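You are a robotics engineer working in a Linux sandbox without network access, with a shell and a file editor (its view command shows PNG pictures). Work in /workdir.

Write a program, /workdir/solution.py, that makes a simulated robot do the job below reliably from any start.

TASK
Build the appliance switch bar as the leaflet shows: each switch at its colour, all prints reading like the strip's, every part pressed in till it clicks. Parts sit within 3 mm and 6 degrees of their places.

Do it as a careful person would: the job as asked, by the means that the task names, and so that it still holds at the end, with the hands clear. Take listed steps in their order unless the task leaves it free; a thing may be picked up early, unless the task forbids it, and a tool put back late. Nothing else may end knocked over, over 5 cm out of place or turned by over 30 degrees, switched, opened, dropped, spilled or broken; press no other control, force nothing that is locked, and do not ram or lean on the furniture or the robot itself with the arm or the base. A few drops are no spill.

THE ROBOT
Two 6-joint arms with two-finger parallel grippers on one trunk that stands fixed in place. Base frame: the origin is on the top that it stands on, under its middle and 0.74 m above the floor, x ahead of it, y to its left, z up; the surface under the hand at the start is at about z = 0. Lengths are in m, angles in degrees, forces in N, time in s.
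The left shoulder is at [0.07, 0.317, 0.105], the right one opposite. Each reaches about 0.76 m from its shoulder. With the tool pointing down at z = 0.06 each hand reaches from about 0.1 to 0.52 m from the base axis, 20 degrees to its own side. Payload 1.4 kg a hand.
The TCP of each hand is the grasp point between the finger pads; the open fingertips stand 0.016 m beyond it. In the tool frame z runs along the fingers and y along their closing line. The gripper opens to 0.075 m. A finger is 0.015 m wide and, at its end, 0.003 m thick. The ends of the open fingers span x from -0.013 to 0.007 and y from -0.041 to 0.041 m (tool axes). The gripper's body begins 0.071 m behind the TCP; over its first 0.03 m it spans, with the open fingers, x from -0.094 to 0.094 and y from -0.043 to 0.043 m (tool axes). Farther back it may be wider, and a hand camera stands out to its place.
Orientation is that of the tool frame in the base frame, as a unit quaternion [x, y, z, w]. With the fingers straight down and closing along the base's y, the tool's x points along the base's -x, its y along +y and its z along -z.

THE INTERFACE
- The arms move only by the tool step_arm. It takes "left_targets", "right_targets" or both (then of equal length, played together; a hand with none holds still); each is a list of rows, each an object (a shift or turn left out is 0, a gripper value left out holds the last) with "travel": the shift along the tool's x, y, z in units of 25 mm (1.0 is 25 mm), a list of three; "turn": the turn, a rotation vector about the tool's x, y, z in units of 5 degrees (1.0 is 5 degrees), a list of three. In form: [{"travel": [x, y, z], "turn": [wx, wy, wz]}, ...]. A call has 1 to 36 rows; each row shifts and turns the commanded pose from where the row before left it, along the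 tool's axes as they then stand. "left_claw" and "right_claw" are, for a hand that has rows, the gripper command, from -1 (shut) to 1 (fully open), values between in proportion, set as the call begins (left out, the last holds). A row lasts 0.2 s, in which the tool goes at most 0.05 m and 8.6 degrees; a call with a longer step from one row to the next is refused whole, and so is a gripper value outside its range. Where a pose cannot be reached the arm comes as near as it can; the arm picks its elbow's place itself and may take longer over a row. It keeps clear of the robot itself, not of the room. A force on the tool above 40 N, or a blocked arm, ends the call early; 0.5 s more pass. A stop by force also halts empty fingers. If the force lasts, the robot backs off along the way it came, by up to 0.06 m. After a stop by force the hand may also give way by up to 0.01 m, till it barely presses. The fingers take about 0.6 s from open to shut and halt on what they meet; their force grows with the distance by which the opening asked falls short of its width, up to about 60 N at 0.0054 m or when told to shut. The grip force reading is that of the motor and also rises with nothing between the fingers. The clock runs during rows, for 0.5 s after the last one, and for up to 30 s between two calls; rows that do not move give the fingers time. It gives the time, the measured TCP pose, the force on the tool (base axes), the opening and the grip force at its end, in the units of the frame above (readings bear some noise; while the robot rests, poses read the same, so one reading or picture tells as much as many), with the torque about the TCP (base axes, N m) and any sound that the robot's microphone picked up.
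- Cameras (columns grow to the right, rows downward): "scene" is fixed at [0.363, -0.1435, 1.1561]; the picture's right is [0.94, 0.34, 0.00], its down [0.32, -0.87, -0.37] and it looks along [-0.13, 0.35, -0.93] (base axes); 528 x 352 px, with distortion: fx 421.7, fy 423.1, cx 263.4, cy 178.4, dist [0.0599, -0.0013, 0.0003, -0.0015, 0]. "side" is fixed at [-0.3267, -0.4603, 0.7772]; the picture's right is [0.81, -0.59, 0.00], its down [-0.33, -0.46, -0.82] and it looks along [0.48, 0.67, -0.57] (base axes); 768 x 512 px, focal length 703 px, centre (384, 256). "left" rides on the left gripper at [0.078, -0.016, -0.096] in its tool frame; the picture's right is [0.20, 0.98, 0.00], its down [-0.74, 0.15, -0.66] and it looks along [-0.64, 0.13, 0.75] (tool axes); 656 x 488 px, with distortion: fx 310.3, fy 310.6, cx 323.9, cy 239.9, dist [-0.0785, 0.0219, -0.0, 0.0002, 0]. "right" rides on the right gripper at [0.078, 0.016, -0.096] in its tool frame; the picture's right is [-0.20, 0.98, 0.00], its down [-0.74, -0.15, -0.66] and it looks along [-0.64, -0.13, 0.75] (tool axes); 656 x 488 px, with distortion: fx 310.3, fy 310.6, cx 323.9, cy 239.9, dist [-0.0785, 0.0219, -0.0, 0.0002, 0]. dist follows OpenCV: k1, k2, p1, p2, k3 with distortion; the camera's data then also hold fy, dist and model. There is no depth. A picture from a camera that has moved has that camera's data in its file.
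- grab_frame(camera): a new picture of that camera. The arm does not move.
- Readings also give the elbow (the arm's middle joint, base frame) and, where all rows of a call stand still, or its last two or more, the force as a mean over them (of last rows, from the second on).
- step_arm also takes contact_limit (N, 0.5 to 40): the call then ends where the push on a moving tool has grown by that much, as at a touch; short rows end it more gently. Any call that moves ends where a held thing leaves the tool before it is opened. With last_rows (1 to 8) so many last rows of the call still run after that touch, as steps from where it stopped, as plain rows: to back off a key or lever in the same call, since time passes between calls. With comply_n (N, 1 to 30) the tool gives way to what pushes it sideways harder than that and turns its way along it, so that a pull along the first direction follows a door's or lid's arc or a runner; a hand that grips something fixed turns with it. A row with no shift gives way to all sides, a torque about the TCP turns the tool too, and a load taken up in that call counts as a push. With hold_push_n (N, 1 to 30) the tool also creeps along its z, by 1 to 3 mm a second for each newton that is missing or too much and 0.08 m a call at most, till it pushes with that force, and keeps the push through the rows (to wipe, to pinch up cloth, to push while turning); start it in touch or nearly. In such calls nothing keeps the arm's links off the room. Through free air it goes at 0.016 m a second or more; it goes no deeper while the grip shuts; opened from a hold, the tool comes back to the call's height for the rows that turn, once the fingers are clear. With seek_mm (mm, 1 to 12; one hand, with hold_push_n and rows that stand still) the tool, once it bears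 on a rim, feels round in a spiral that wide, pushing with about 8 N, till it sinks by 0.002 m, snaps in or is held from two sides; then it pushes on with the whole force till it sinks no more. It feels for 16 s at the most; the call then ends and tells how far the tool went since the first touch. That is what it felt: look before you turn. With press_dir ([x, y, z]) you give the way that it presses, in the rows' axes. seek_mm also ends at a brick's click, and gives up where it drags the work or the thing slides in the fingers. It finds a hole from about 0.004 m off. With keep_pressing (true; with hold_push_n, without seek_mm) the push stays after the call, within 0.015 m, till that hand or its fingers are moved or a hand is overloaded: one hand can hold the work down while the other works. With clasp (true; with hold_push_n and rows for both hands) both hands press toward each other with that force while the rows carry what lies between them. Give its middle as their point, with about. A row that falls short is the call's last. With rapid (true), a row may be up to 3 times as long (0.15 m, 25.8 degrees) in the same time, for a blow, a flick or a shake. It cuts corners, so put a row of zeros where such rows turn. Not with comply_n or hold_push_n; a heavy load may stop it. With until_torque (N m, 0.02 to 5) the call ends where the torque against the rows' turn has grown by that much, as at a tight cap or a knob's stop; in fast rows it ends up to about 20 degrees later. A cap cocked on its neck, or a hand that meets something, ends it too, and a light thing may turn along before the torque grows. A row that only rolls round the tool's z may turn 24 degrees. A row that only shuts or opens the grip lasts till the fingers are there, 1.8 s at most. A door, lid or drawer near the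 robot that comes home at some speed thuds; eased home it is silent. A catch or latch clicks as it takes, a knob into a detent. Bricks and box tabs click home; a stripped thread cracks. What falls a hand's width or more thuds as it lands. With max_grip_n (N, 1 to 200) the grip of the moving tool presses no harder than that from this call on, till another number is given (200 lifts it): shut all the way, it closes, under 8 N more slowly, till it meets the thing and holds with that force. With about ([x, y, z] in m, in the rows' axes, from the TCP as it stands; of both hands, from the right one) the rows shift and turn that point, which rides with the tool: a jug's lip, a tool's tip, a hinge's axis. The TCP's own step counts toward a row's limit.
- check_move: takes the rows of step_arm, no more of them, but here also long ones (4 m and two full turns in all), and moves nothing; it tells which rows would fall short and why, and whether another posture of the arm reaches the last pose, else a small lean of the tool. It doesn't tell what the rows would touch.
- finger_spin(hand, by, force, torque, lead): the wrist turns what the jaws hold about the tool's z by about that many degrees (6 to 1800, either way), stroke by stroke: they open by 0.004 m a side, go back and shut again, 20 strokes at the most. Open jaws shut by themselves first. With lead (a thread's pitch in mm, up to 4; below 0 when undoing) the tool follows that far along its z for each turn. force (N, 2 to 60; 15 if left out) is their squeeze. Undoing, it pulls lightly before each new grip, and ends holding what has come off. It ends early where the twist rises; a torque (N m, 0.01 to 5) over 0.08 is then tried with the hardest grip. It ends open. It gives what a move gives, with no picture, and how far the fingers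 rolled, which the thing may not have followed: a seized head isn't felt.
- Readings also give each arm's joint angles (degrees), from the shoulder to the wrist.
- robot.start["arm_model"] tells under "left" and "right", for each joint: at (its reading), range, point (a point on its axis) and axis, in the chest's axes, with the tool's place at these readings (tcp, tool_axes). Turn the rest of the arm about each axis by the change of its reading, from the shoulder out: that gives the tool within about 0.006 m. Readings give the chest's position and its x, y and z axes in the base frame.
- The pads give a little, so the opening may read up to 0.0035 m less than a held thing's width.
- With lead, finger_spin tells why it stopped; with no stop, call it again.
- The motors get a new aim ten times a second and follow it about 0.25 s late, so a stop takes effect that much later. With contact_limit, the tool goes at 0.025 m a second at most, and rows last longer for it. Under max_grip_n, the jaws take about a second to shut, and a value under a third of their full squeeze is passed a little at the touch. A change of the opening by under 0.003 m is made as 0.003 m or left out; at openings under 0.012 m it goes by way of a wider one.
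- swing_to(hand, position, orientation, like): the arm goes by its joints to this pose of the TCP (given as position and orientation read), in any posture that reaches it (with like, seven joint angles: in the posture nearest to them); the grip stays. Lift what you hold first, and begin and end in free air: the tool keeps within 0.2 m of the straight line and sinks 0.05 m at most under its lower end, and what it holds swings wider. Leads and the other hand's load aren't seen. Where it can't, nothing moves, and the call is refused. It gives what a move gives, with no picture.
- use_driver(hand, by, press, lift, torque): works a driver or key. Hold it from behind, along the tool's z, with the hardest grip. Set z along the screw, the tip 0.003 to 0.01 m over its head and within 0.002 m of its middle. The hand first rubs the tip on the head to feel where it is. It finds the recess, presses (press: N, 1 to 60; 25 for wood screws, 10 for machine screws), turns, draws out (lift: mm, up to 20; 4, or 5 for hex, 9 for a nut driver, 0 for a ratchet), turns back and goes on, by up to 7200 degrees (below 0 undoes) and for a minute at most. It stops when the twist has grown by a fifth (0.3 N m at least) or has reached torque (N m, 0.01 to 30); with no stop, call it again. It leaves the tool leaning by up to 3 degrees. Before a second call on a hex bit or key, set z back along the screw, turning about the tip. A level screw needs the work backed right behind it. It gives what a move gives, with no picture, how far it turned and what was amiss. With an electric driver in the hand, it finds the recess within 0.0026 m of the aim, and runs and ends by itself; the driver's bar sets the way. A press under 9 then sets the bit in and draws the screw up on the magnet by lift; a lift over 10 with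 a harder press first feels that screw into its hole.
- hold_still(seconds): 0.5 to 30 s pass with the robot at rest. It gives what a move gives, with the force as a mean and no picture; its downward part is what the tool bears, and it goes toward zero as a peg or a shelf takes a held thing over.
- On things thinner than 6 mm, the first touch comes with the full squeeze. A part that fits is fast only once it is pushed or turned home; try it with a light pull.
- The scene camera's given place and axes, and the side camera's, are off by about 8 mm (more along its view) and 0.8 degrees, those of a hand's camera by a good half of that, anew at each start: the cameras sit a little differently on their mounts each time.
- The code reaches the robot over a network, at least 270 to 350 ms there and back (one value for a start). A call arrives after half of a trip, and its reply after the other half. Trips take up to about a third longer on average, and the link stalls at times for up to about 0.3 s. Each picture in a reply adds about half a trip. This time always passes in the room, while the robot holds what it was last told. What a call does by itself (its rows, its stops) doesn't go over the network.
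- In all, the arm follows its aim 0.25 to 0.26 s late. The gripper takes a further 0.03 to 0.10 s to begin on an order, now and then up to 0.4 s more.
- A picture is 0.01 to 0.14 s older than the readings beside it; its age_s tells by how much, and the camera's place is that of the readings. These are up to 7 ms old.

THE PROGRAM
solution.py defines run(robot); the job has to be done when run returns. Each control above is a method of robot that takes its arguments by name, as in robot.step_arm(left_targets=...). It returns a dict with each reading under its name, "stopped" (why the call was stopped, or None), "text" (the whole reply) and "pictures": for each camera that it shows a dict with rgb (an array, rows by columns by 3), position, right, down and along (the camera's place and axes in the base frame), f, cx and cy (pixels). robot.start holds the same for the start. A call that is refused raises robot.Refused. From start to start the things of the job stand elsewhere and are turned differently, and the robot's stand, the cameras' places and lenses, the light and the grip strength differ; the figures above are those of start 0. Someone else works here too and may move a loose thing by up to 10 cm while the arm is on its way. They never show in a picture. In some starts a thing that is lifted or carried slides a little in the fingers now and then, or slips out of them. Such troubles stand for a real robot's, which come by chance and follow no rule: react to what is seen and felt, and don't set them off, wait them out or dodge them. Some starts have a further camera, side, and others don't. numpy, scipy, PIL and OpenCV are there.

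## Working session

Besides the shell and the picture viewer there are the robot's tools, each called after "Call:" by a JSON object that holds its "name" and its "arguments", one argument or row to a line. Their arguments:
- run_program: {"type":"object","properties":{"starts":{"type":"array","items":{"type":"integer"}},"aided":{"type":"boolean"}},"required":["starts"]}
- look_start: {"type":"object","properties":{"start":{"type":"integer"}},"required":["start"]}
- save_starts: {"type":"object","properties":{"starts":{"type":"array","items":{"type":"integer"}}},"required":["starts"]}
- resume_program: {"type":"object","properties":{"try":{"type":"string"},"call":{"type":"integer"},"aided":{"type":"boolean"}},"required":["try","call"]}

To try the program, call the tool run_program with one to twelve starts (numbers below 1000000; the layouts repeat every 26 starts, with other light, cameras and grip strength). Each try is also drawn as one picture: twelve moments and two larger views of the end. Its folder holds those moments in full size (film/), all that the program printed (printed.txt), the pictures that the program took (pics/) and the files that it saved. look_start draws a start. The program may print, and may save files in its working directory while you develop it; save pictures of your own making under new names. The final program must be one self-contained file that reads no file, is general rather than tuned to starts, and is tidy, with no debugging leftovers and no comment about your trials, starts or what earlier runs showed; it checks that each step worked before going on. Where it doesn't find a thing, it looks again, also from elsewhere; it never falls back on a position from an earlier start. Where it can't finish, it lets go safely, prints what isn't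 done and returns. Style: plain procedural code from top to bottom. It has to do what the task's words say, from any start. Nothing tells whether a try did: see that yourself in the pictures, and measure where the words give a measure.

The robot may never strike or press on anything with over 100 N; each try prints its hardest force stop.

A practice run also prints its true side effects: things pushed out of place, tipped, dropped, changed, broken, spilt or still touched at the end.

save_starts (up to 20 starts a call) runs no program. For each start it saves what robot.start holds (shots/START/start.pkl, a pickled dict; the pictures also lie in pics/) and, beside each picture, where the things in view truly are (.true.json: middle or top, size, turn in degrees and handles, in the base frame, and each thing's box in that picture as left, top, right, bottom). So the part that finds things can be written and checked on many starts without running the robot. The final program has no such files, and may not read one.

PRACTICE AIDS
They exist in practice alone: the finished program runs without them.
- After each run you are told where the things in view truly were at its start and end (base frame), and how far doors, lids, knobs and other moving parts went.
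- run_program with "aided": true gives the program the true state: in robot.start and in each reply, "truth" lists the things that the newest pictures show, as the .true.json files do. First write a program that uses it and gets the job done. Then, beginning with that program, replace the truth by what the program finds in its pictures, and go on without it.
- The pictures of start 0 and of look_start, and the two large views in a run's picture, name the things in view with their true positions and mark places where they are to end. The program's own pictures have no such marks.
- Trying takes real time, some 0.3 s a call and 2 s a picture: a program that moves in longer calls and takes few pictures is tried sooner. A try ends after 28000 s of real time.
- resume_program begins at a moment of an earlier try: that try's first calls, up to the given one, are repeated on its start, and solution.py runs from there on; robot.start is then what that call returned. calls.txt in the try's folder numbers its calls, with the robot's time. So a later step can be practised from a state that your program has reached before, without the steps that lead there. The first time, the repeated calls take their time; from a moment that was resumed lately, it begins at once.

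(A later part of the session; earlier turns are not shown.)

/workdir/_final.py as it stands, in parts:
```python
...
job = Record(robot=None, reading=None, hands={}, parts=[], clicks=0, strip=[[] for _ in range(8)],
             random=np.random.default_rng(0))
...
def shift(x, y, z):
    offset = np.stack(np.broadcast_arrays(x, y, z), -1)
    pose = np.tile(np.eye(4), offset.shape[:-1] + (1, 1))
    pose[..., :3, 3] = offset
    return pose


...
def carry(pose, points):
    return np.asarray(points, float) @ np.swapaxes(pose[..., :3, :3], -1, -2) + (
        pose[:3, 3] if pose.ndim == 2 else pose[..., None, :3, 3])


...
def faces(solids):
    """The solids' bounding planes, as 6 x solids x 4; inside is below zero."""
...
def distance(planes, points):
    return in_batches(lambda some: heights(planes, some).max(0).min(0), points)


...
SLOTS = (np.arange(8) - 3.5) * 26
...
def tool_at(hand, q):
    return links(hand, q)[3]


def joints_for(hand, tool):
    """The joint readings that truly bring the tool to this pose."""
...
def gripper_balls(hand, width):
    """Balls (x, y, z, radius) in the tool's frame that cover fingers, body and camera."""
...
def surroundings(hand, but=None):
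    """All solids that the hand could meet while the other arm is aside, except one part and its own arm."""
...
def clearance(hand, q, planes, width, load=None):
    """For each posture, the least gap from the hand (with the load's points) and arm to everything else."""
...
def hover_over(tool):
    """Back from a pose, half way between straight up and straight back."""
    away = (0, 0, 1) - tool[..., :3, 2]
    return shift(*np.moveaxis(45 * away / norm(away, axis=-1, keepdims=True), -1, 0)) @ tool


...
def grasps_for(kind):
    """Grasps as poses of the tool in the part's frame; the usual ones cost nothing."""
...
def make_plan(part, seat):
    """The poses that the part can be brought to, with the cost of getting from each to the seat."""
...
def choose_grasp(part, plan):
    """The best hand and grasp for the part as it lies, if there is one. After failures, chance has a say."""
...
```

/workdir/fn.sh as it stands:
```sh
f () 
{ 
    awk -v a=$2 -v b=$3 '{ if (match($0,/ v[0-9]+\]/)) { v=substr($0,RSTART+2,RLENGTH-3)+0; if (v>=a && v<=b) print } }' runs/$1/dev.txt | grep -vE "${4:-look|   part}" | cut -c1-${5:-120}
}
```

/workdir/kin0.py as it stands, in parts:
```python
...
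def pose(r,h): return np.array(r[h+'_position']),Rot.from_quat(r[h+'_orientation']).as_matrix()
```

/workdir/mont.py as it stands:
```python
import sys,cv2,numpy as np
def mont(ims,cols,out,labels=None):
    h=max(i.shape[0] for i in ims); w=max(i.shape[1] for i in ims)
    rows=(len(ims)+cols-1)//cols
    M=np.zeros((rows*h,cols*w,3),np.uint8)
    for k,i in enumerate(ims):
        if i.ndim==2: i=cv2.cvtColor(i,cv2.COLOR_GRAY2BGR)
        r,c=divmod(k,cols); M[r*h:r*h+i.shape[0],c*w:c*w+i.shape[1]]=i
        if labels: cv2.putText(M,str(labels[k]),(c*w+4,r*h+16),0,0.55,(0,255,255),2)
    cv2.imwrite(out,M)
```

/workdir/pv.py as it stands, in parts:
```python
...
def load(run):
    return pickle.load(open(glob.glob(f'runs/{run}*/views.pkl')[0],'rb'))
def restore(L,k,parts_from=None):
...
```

View /workdir/runs/057_start401/film.png

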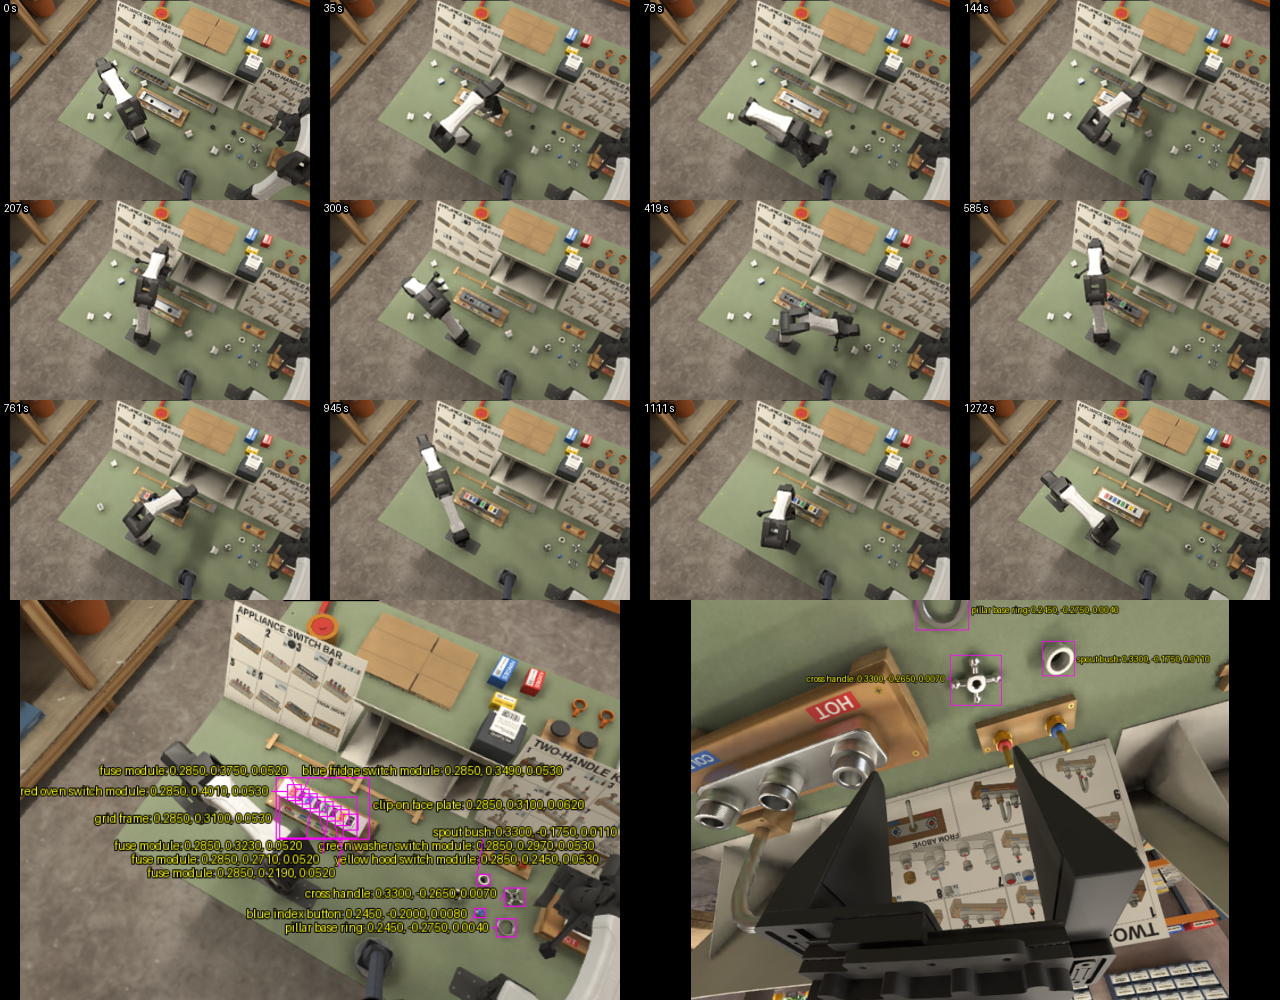

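```bash
cd /workdir; . ./fn.sh; f 056_start349 26 36 "   part" 220; ls runs/056_start349 | head; ls runs/056_start349/pics | wc -l; cat pv.py
```

```text
[112 208s v26] look left at [-122.2  134.3   41.1] q [ 21.  27.  89.  61. -12. -69.] placed bias [ 0.2  0.1  0.3 -0.2 -0.1  0. ]
[112 208s v26]   hold 0.87 0.86 n 405 w 53.0 [ 0.6  0.2  0.4  0.  -0.2 -0.1]
[112 208s v26] PLACE grid [ 0.   0.  48.5] [0. 0. 1.] True 0
[115 213s v27] look left at [ 36.   -0.4 105.9] q [ -5.  -8. 115.  75. -12. -95.] placed bias [-0.1 -0.1 -0.1 -0.1 -0.   0.2]
[115 213s v27]   hold 0.92 0.92 n 405 w 53.0 [ 0.  0.  0. -0. -0.  0.]
[115 213s v27]   line [4.5, -0.3, 34.8, 0.0, -0.2, 0.2] True
[120 221s v28] look left at [31.1 -0.5 71.5] q [ -4.  -7. 123.  67. -12. -94.] placed bias [ 0.2 -0.2  0.4  0.1  0.2  0. ]
[120 221s v28]   hold 0.96 0.96 n 405 w 53.0 [-0.   0.  -0.1  0.1  0.   0. ]
[120 221s v28]   line [-0.6, -0.3, 0.7, 0.1, 0.3, -0.1] True
[121 224s v28]    enter -1 reached 2.3 [0.2 0. ] [1.2, -0.3, 1.9]
[122 226s v28]    push 5 f 7.3 moved [ 0.  -0.3  2.3]
[123 228s v28]    push 10 f 10.9 moved [-0.2 -0.2  1.9]
[124 228s v28]   REPLY step_arm None | ['heard: snap'] ['heard']
[124 230s v28]    push 15 f 13.8 moved [ 0.4 -0.3  0.6]
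[125 233s v28]   FITTED grid 3 of 3
[127 238s v28] PICK blue at [-287.8   23.7   12.2] left cost 0 from [ 0.7 -0.   0.7] x [-0.7  0.   0.7]
[131 244s v29] look left at [-260.9    9.5   68.6] q [ 44.  -4. 129.  15. -13. -13.] doubt [1.1 1.  1.  0.4 0.4 0.4] bias [ 0.  0.  0. -0.  0. -0.]
[131 244s v29]   refit True 0.80 blue [-0.4  0.7  0.   0.  -0.4  0.1]
[132 249s v29]   arrive [ 9.4  2.8 11.5] dq [ 0.1 -2.4 -1.1  4.2  3.1 -0.1] q [ 46.   2. 131.   7.  -9. -13.] gap [-5.8] [-4.4, -2.5, 13.2]
[132 249s v29] TROUBLE the fingers did not get round the part
[135 254s v29] PICK red at [212.4 -62.4  12.1] left cost 0 from [ 1.  -0.   0.1] x [-0.1  0.   1. ]
[138 263s v30] look left at [209.5 -60.4  73.2] q [-58.   2. 114.  64.   1.  68.] doubt [1.2 1.1 1.  0.4 0.4 0.3] bias [ 0. -0.  0. -0. -0. -0.]
[138 263s v30]   refit True 0.93 red [-1.  -1.3 -1.5 -0.2  0.3  0.3]
[139 268s v30]   arrive [-0.1 -0.8 -0.9] dq [-0.1  0.3 -0.1  0.1  0.  -0.2] q [-59.   5. 122.  54.   0.  68.] gap [10.9] [0.8, -0.8, 0.6]
[141 271s v30]   grip [0.3 0.1 0.9] w 37.1 of 38 56.8
[143 273s v31] look left at [209.7 -63.5  44.5] q [-59.   4. 119.  58.   0.  68.] doubt [1.2 1.1 1.  0.4 0.4 0.3] bias [-0.  0.  0. -0.  0.  0.]
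[143 273s v31]   hold 0.93 0.92 n 181 w 37.1 [ 0.5 -0.1  0.1 -0.2 -0.3 -0. ]
[143 273s v31] PLACE red [240.   20.   12.3] [1.  0.  0.1] False 1000
[146 280s v32] look left at [240.6  15.8  72.9] q [-38.  22.  91.  69.   1. -48.] placed bias [-0.   0.4 -0.2  0.1  0.  -0.1]
[146 280s v32]   hold 0.81 0.80 n 180 w 37.1 [-0.1  0.1 -0.1  0.1  0.1 -0. ]
[147 284s v32]   down [ 0.5 -1.4 -0.4] [-0.6, 0.6, -0.4]
[149 289s v32] PICK red at [240.2  18.6  12.2] left cost 0 from [ 0.7 -0.   0.7] x [-0.7  0.   0.7]
[152 293s v33] look left at [245.1 -10.6  67.7] q [-61.   2. 120.  43. -39. -65.] placed bias [ 0.4 -0.3 -0.4  0.   0.  -0. ]
[152 293s v33]   refit True 0.78 red [-0.   0.5 -1.2  0.7 -0.2  0. ]
[153 298s v33]   arrive [ 0.3 -0.9 -1.4] dq [-0.2  0.3 -0.1  0.2 -0.1 -0.3] q [-58.   7. 126.  31. -39. -63.] gap [7.9] [0.5, 1.0, -0.4]
[155 301s v33]   grip [-0.2 -0.7 -0.5] w 37.1 of 38 56.9
[157 304s v34] look left at [242.5   5.7  41.7] q [-58.   5. 123.  35. -39. -63.] placed bias [-0.2  0.4 -0.2  0.  -0.   0. ]
[157 304s v34]   hold 0.77 0.73 n 162 w 37.1 [ 0.6 -0.   0.2  0.1 -0.6 -0.2]
[157 304s v34] PLACE red [260.    0.   22.2] [0. 0. 1.] False 1000
[160 312s v35] look left at [264.7 -28.4  75.7] q [-78.  10. 122.  47. -42.  92.] placed bias [-0.1  0.  -0.4  0.  -0.2  0.1]
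[160 312s v35]   hold 0.72 0.74 n 162 w 37.1 [-0.  -0.1  0.1 -0.  -0.   0.1]
[161 317s v35]   down [ 0.8 -1.7  0.1] [0.7, -0.5, -0.2]
[163 322s v35] PICK red at [260.8  -2.1  22.6] left cost 0 from [-0. -0.  1.] x [1. 0. 0.]
[166 330s v36] look left at [261.9  -3.7  85.4] q [-42.  21.  89.  72.   0. -53.] placed bias [-0.1  0.2 -0.2  0.1  0.  -0.1]
[166 330s v36]   refit True 0.78 red [-0.   0.5 -1.1  0.7  0.7  0.2]
[167 334s v36]   arrive [ 0.4 -0.6 -0.5] dq [-0.1  0.2 -0.1  0.1 -0.  -0.1] q [-42.  22.  98.  61.   0. -53.] gap [23.1] [1.3, -1.9, -0.7]
[168 336s v36]   grip [ 0.4 -0.7 -0.5] w 37.1 of 38 57.3
calls.txt
dev.txt
film
film.png
pics
printed.txt
solution.py
views.pkl
262
import sys,pickle,glob
exec(''.join(open(f).read() for f in sorted(glob.glob('src/[1-9]*.py'))))
from mont import mont
np.set_printoptions(suppress=True,linewidth=200,precision=2)
def load(run):
    return pickle.load(open(glob.glob(f'runs/{run}*/views.pkl')[0],'rb'))
def restore(L,k,parts_from=None):
    e=L[k]; p=dict(e['pic']); p['rgb']=cv2.imdecode(p['rgb'],1)
    v=make_view(p,e['camera']); v.tool=e['tool']; v.placed=e['placed']; v.doubt=e['doubt']; v.screens=e['screens']; v.bias=e['bias']
    [setattr(h,'aside',np.r_[75*(h.side>0),FOLDED[1:]]) for h in e['hands'].values()]
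    [setattr(h,'usable',True) for h in e['hands'].values()]
    job.hands=e['hands']; v.hand=job.hands[e['hand'].name]
    job.parts=L[k if parts_from is None else parts_from]['parts']
    for x in job.parts:
        if not hasattr(x,'evidence'): x.evidence=1000 if x.print_seen else 0
    for x,h in zip(job.parts,e['held']):
        if h and parts_from is None: v.hand.held=x
    return v
def draw(v,items,z=1,box=None,dots=True):
    im=np.clip(v.rgb[:,:,::-1],0,255).astype(np.uint8)
    x0,y0,x1,y1=box or (0,0,*v.size)
    im=cv2.resize(im[y0:y1,x0:x1],None,fx=z,fy=z,interpolation=cv2.INTER_CUBIC)
    for shape,pose in items:
        pts,_=visible_edges(v,shape,pose)
        for x,y in project(v,pts,pose):
            cv2.circle(im,(int(round((x-x0+.5)*z-.5)),int(round((y-y0+.5)*z-.5))),0 if z<3 else 1,(255,0,255),-1)
    return im
def around(v,pt,r):
    x,y=project(v,[pt])[0].astype(int); x=int(np.clip(x,r,v.size[0]-r)); y=int(np.clip(y,r,v.size[1]-r)); return (x-r,y-r,x+r,y+r)
if __name__=='__main__':
    L=load(sys.argv[1]); ims=[]; ks=[int(a) for a in sys.argv[2:]]
    for k in ks:
        v=restore(L,k); items=[(SHAPES[p.kind],v.tool@v.hand.grip if p is v.hand.held else p.pose) for p in job.parts]
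        ims.append(draw(v,items+[(BAR,np.eye(4))] if len(ks)<3 else [],1 if len(ks)>1 else 2))
    mont(ims,min(len(ks),2 if len(ks)<5 else 3),'v/a.png',ks)
```

```bash
cd /workdir; export OMP_NUM_THREADS=1; cat > z1.py <<'E'
from pv import *
L=load('056_start349'); v=restore(L,29); h=v.hand
part=[p for p in job.parts if p.kind=='blue'][0]
G=[g for g in grasps_for('blue') if g.cost==0 and np.allclose(-g.tool[:3,2],[0.67,0,0.74],atol=0.05) and g.tool[0,0]<0]
g=G[0]; tool=part.pose@g.tool
q,ab=joints_for(h,np.array([tool,hover_over(tool)])); print(q,ab)
sol=surroundings(h,part); planes=faces(sol)
for s in np.linspace(0,1,11):
    qq=q+s*(ab-q); t=tool_at(h,qq); b=gripper_balls(h,g.opening); P=carry(t,b[:,:3])
    d=np.array([distance(faces([x]),P)-b[:,3] for x in sol]); i,j=np.unravel_index(d.argmin(),d.shape)
    print('%.1f'%s,clearance(h,qq[None],planes,g.opening),'solid',i,'ball',b[j],P[j],d.min().round(1))
E
python z1.py; . ./fn.sh; grep -n -E "TROUBLE|REFUSED|SHOVE|NOGRASP|PICK fuse" runs/056_start349/dev.txt | cut -c1-170
```

```text
[ 45.45   4.49 131.48   3.88 -12.23 -12.64] [ 44.4   -3.46 128.72  14.79 -12.91 -13.46]
0.0 [1.15] solid 33 ball [  82.  -16. -102.   24.] [-154.15  -27.21   46.55] 1.1
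0.1 [-0.06] solid 33 ball [  82.  -16. -102.   24.] [-152.94  -27.68   50.79] -0.1
0.2 [-1.33] solid 33 ball [  82.  -16. -102.   24.] [-151.67  -28.21   55.02] -1.3
0.3 [-2.65] solid 33 ball [  82.  -16. -102.   24.] [-150.35  -28.8    59.24] -2.6
0.4 [-4.02] solid 33 ball [  82.  -16. -102.   24.] [-148.98  -29.45   63.46] -4.0
0.5 [-5.44] solid 33 ball [  82.  -16. -102.   24.] [-147.56  -30.16   67.66] -5.4
0.6 [-6.91] solid 33 ball [  82.  -16. -102.   24.] [-146.09  -30.92   71.86] -6.9
0.7 [-4.96] solid 33 ball [  82.  -16. -102.   24.] [-144.56  -31.75   76.04] -5.0
0.8 [-0.78] solid 33 ball [  82.  -16. -102.   24.] [-142.98  -32.65   80.22] -0.8
0.9 [3.37] solid 33 ball [  82.  -16. -102.   24.] [-141.35  -33.6    84.37] 3.4
1.0 [7.51] solid 33 ball [  82.  -16. -102.   24.] [-139.67  -34.61   88.51] 7.5
97:[132 249s v29] TROUBLE the fingers did not get round the part
148:[192 384s v41] TROUBLE the fingers did not get round the part
153:[199 398s v42] TROUBLE the fingers did not get round the part
166:[219 437s v45]   REFUSED [ 88.  11. 133.  70.  16. -24.] goal [ 90.   8. 125.  82.  15. -23.]
167:[219 437s v45] TROUBLE no clear way for the arm
311:[390 814s v79] PICK fuse at [-319.5 -139.2   22.4] left cost 0 from [-0. -0.  1.] x [1. 0. 0.]
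339:[418 869s v85] PICK fuse at [374.8 -82.6  12. ] left cost 0 from [ 0.7 -0.   0.7] x [-0.7  0.   0.7]
350:[432 905s v88] PICK fuse at [320.4 -79.9  22.2] left cost 0 from [-0. -0.  1.] x [1. 0. 0.]
378:[460 965s v94] PICK fuse at [-389.1  111.5   13.1] left cost 12 from [ 0.9  0.4 -0. ] x [-0.4  0.9  0. ]
389:[476 998s v97] PICK fuse at [-359.4   79.    12.9] left cost 0 from [ 0.7 -0.   0.7] x [-0.7  0.   0.7]
400:[490 1030s v100] PICK fuse at [-260.    -0.7   23.4] left cost 0 from [-0. -0.  1.] x [-1.  0. -0.]
427:[519 1087s v106] PICK fuse at [ -80.6 -157.3   12.5] left cost 8 from [ 1.  -0.   0.1] x [ 0.1  0.  -1. ]
428:[521 1090s v106]   REFUSED [ 68. -27. 143.  66.  -1. -49.] goal [ 68. -29. 137.  74.  -1. -49.]
429:[521 1090s v106] TROUBLE no clear way for the arm
430:[522 1091s v106] PICK fuse at [ -80.6 -157.3   12.5] left cost 8 from [ 1.  -0.  -0.1] x [-0.1  0.  -1. ]
431:[523 1091s v106]   REFUSED [ 57. -35. 144.  67.  -9. -60.] goal [ 56. -35. 139.  74.  -9. -61.]
432:[523 1091s v106] TROUBLE no clear way for the arm
433:[524 1095s v106] PICK fuse at [ -80.6 -157.3   12.5] left cost 8 from [ 1.  -0.   0.3] x [ 0.3  0.  -1. ]
434:[525 1095s v106]   REFUSED [ 76. -19. 140.  67.   5. -41.] goal [ 76. -20. 134.  75.   5. -40.]
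435:[525 1095s v106] TROUBLE no clear way for the arm
436:[526 1099s v106] SHOVE fuse [ -80.6 -157.3   12.5] left [-30.8  38.1   0. ]
437:[528 1104s v106]   REFUSED [ 50. -22. 139.  81.  11.  89.] goal [ 51. -22. 137.  84.  11.  90.]
438:[528 1104s v106] TROUBLE no clear way for the arm
439:[529 1106s v106] PICK fuse at [ -80.6 -157.3   12.5] left cost 8 from [ 0.8 -0.   0.5] x [ 0.5  0.  -0.8]
440:[531 1110s v106]   REFUSED [ 85.   1. 137.  67.  13. -29.] goal [ 86.  -2. 128.  79.  12. -28.]
441:[531 1110s v106] TROUBLE no clear way for the arm
442:[532 1112s v106] SHOVE fuse [ -80.6 -157.3   12.5] left [-33.7  49.7   0. ]
443:[534 1117s v106]   REFUSED [ 54. -14. 138.  76. -10. -48.] goal [ 54. -15. 135.  80. -10. -48.]
444:[534 1117s v106] TROUBLE no clear way for the arm
449:[547 1136s v109]   REFUSED [ 43. -38. 141.  73. -18. -73.] goal [ 43. -38. 140.  75. -18. -74.]
450:[547 1136s v109] TROUBLE no clear way for the arm
452:[549 1137s v109]   REFUSED [ 32. -37. 142.  78.  -0.  95.] goal [ 32. -38. 141.  79.  -0.  95.]
453:[549 1137s v109] TROUBLE no clear way for the arm
455:[551 1140s v109]   REFUSED [ 27. -36. 140.  79. -26. -87.] goal [ 26. -37. 141.  79. -27. -91.]
456:[551 1140s v109] TROUBLE no clear way for the arm
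457:[552 1143s v109] SHOVE module [ -81.9 -155.7   12.1] left [-36.3  33.    0. ]
460:[556 1152s v110] SHOVE fuse [ -81.5 -155.4   10.8] left [-37.6  31.4   0. ]
464:[560 1168s v111] TROUBLE the fingers did not get behind the part
465:[564 1174s v111] SHOVE fuse [ -82.9 -158.    11.1] left [-42.2  24.9   0. ]
470:[576 1207s v113] PICK fuse at [-125.4 -143.2   12.3] left cost 8 from [ 0.7 -0.   0.7] x [ 0.7  0.  -0.7]
481:[591 1244s v116] PICK fuse at [-259.4  -79.6   22.5] left cost 0 from [-0. -0.  1.] x [1. 0. 0.]
```

```bash
cd /workdir; export OMP_NUM_THREADS=1; cat ed.py; cat > z2.py <<'E'
from pv import *
import time
L=load('056_start349')
for k,kind,seat in ((28,'blue',shift(SLOTS[2],0,56.7)),(106,'fuse',shift(SLOTS[1],0,56.7)),(79,'fuse',shift(SLOTS[1],0,56.7))):
    v=restore(L,k)
    for h in job.hands.values(): h.held=None
    for part in [p for p in job.parts if p.kind==kind and not p.fitted]:
        t=time.time(); plan=make_plan(part,seat); t1=time.time(); hand,g=choose_grasp(part,plan); t2=time.time()
        print(k,kind,part.pose[:3,3],'%.1f %.1f'%(t1-t,t2-t1),np.isfinite(plan.to_go).sum(),len(plan.to_go),hand and (hand.name,g.cost,-g.tool[:3,2],g.tool[:3,0]))
E
python z2.py
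```

```text
def sub(f,a,b,n=1):
    f={'G':'src/1_geometry.py','A':'src/2_arm.py','V':'src/3_vision.py','S':'src/4_search.py','P':'src/5_planning.py','H':'src/6_handling.py','J':'src/7_job.py'}.get(f,f)
    s=open(f).read(); assert s.count(a)>=1,(f,a); open(f,'w').write(s.replace(a,b,n))
def cut(f,a,b,new):
    f={'G':'src/1_geometry.py','A':'src/2_arm.py','V':'src/3_vision.py','S':'src/4_search.py','P':'src/5_planning.py','H':'src/6_handling.py','J':'src/7_job.py'}.get(f,f)
    s=open(f).read(); i=s.index(a); j=s.index(b,i+1) if b else len(s); open(f,'w').write(s[:i]+new+s[j:])
28 blue [-287.82   23.71   11.31] 0.1 0.1 1 325 None
106 fuse [-13.37  -0.04  81.32] 0.1 0.1 151 163 ('left', 0, array([-0., -0.,  1.]), array([1., 0., 0.]))
106 fuse [ -80.62 -157.3    12.46] 0.6 0.3 412 433 ('left', 8, array([ 1. , -0. ,  0.1]), array([ 0.1,  0. , -1. ]))
79 fuse [-389.13  111.55   13.13] 0.1 0.1 273 325 ('left', 12, array([ 0.91,  0.41, -0.  ]), array([-0.41,  0.91,  0.  ]))
79 fuse [ -80.59 -157.78   12.34] 0.7 0.2 404 433 ('left', 8, array([ 1. , -0. ,  0.1]), array([ 0.1,  0. , -1. ]))
79 fuse [-319.54 -139.16   22.41] 0.1 0.1 163 163 ('left', 0, array([-0., -0.,  1.]), array([1., 0., 0.]))
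79 fuse [374.84 -82.61  12.02] 0.2 0.3 292 325 ('left', 0, array([ 0.67, -0.  ,  0.74]), array([-0.74,  0.  ,  0.67]))
```

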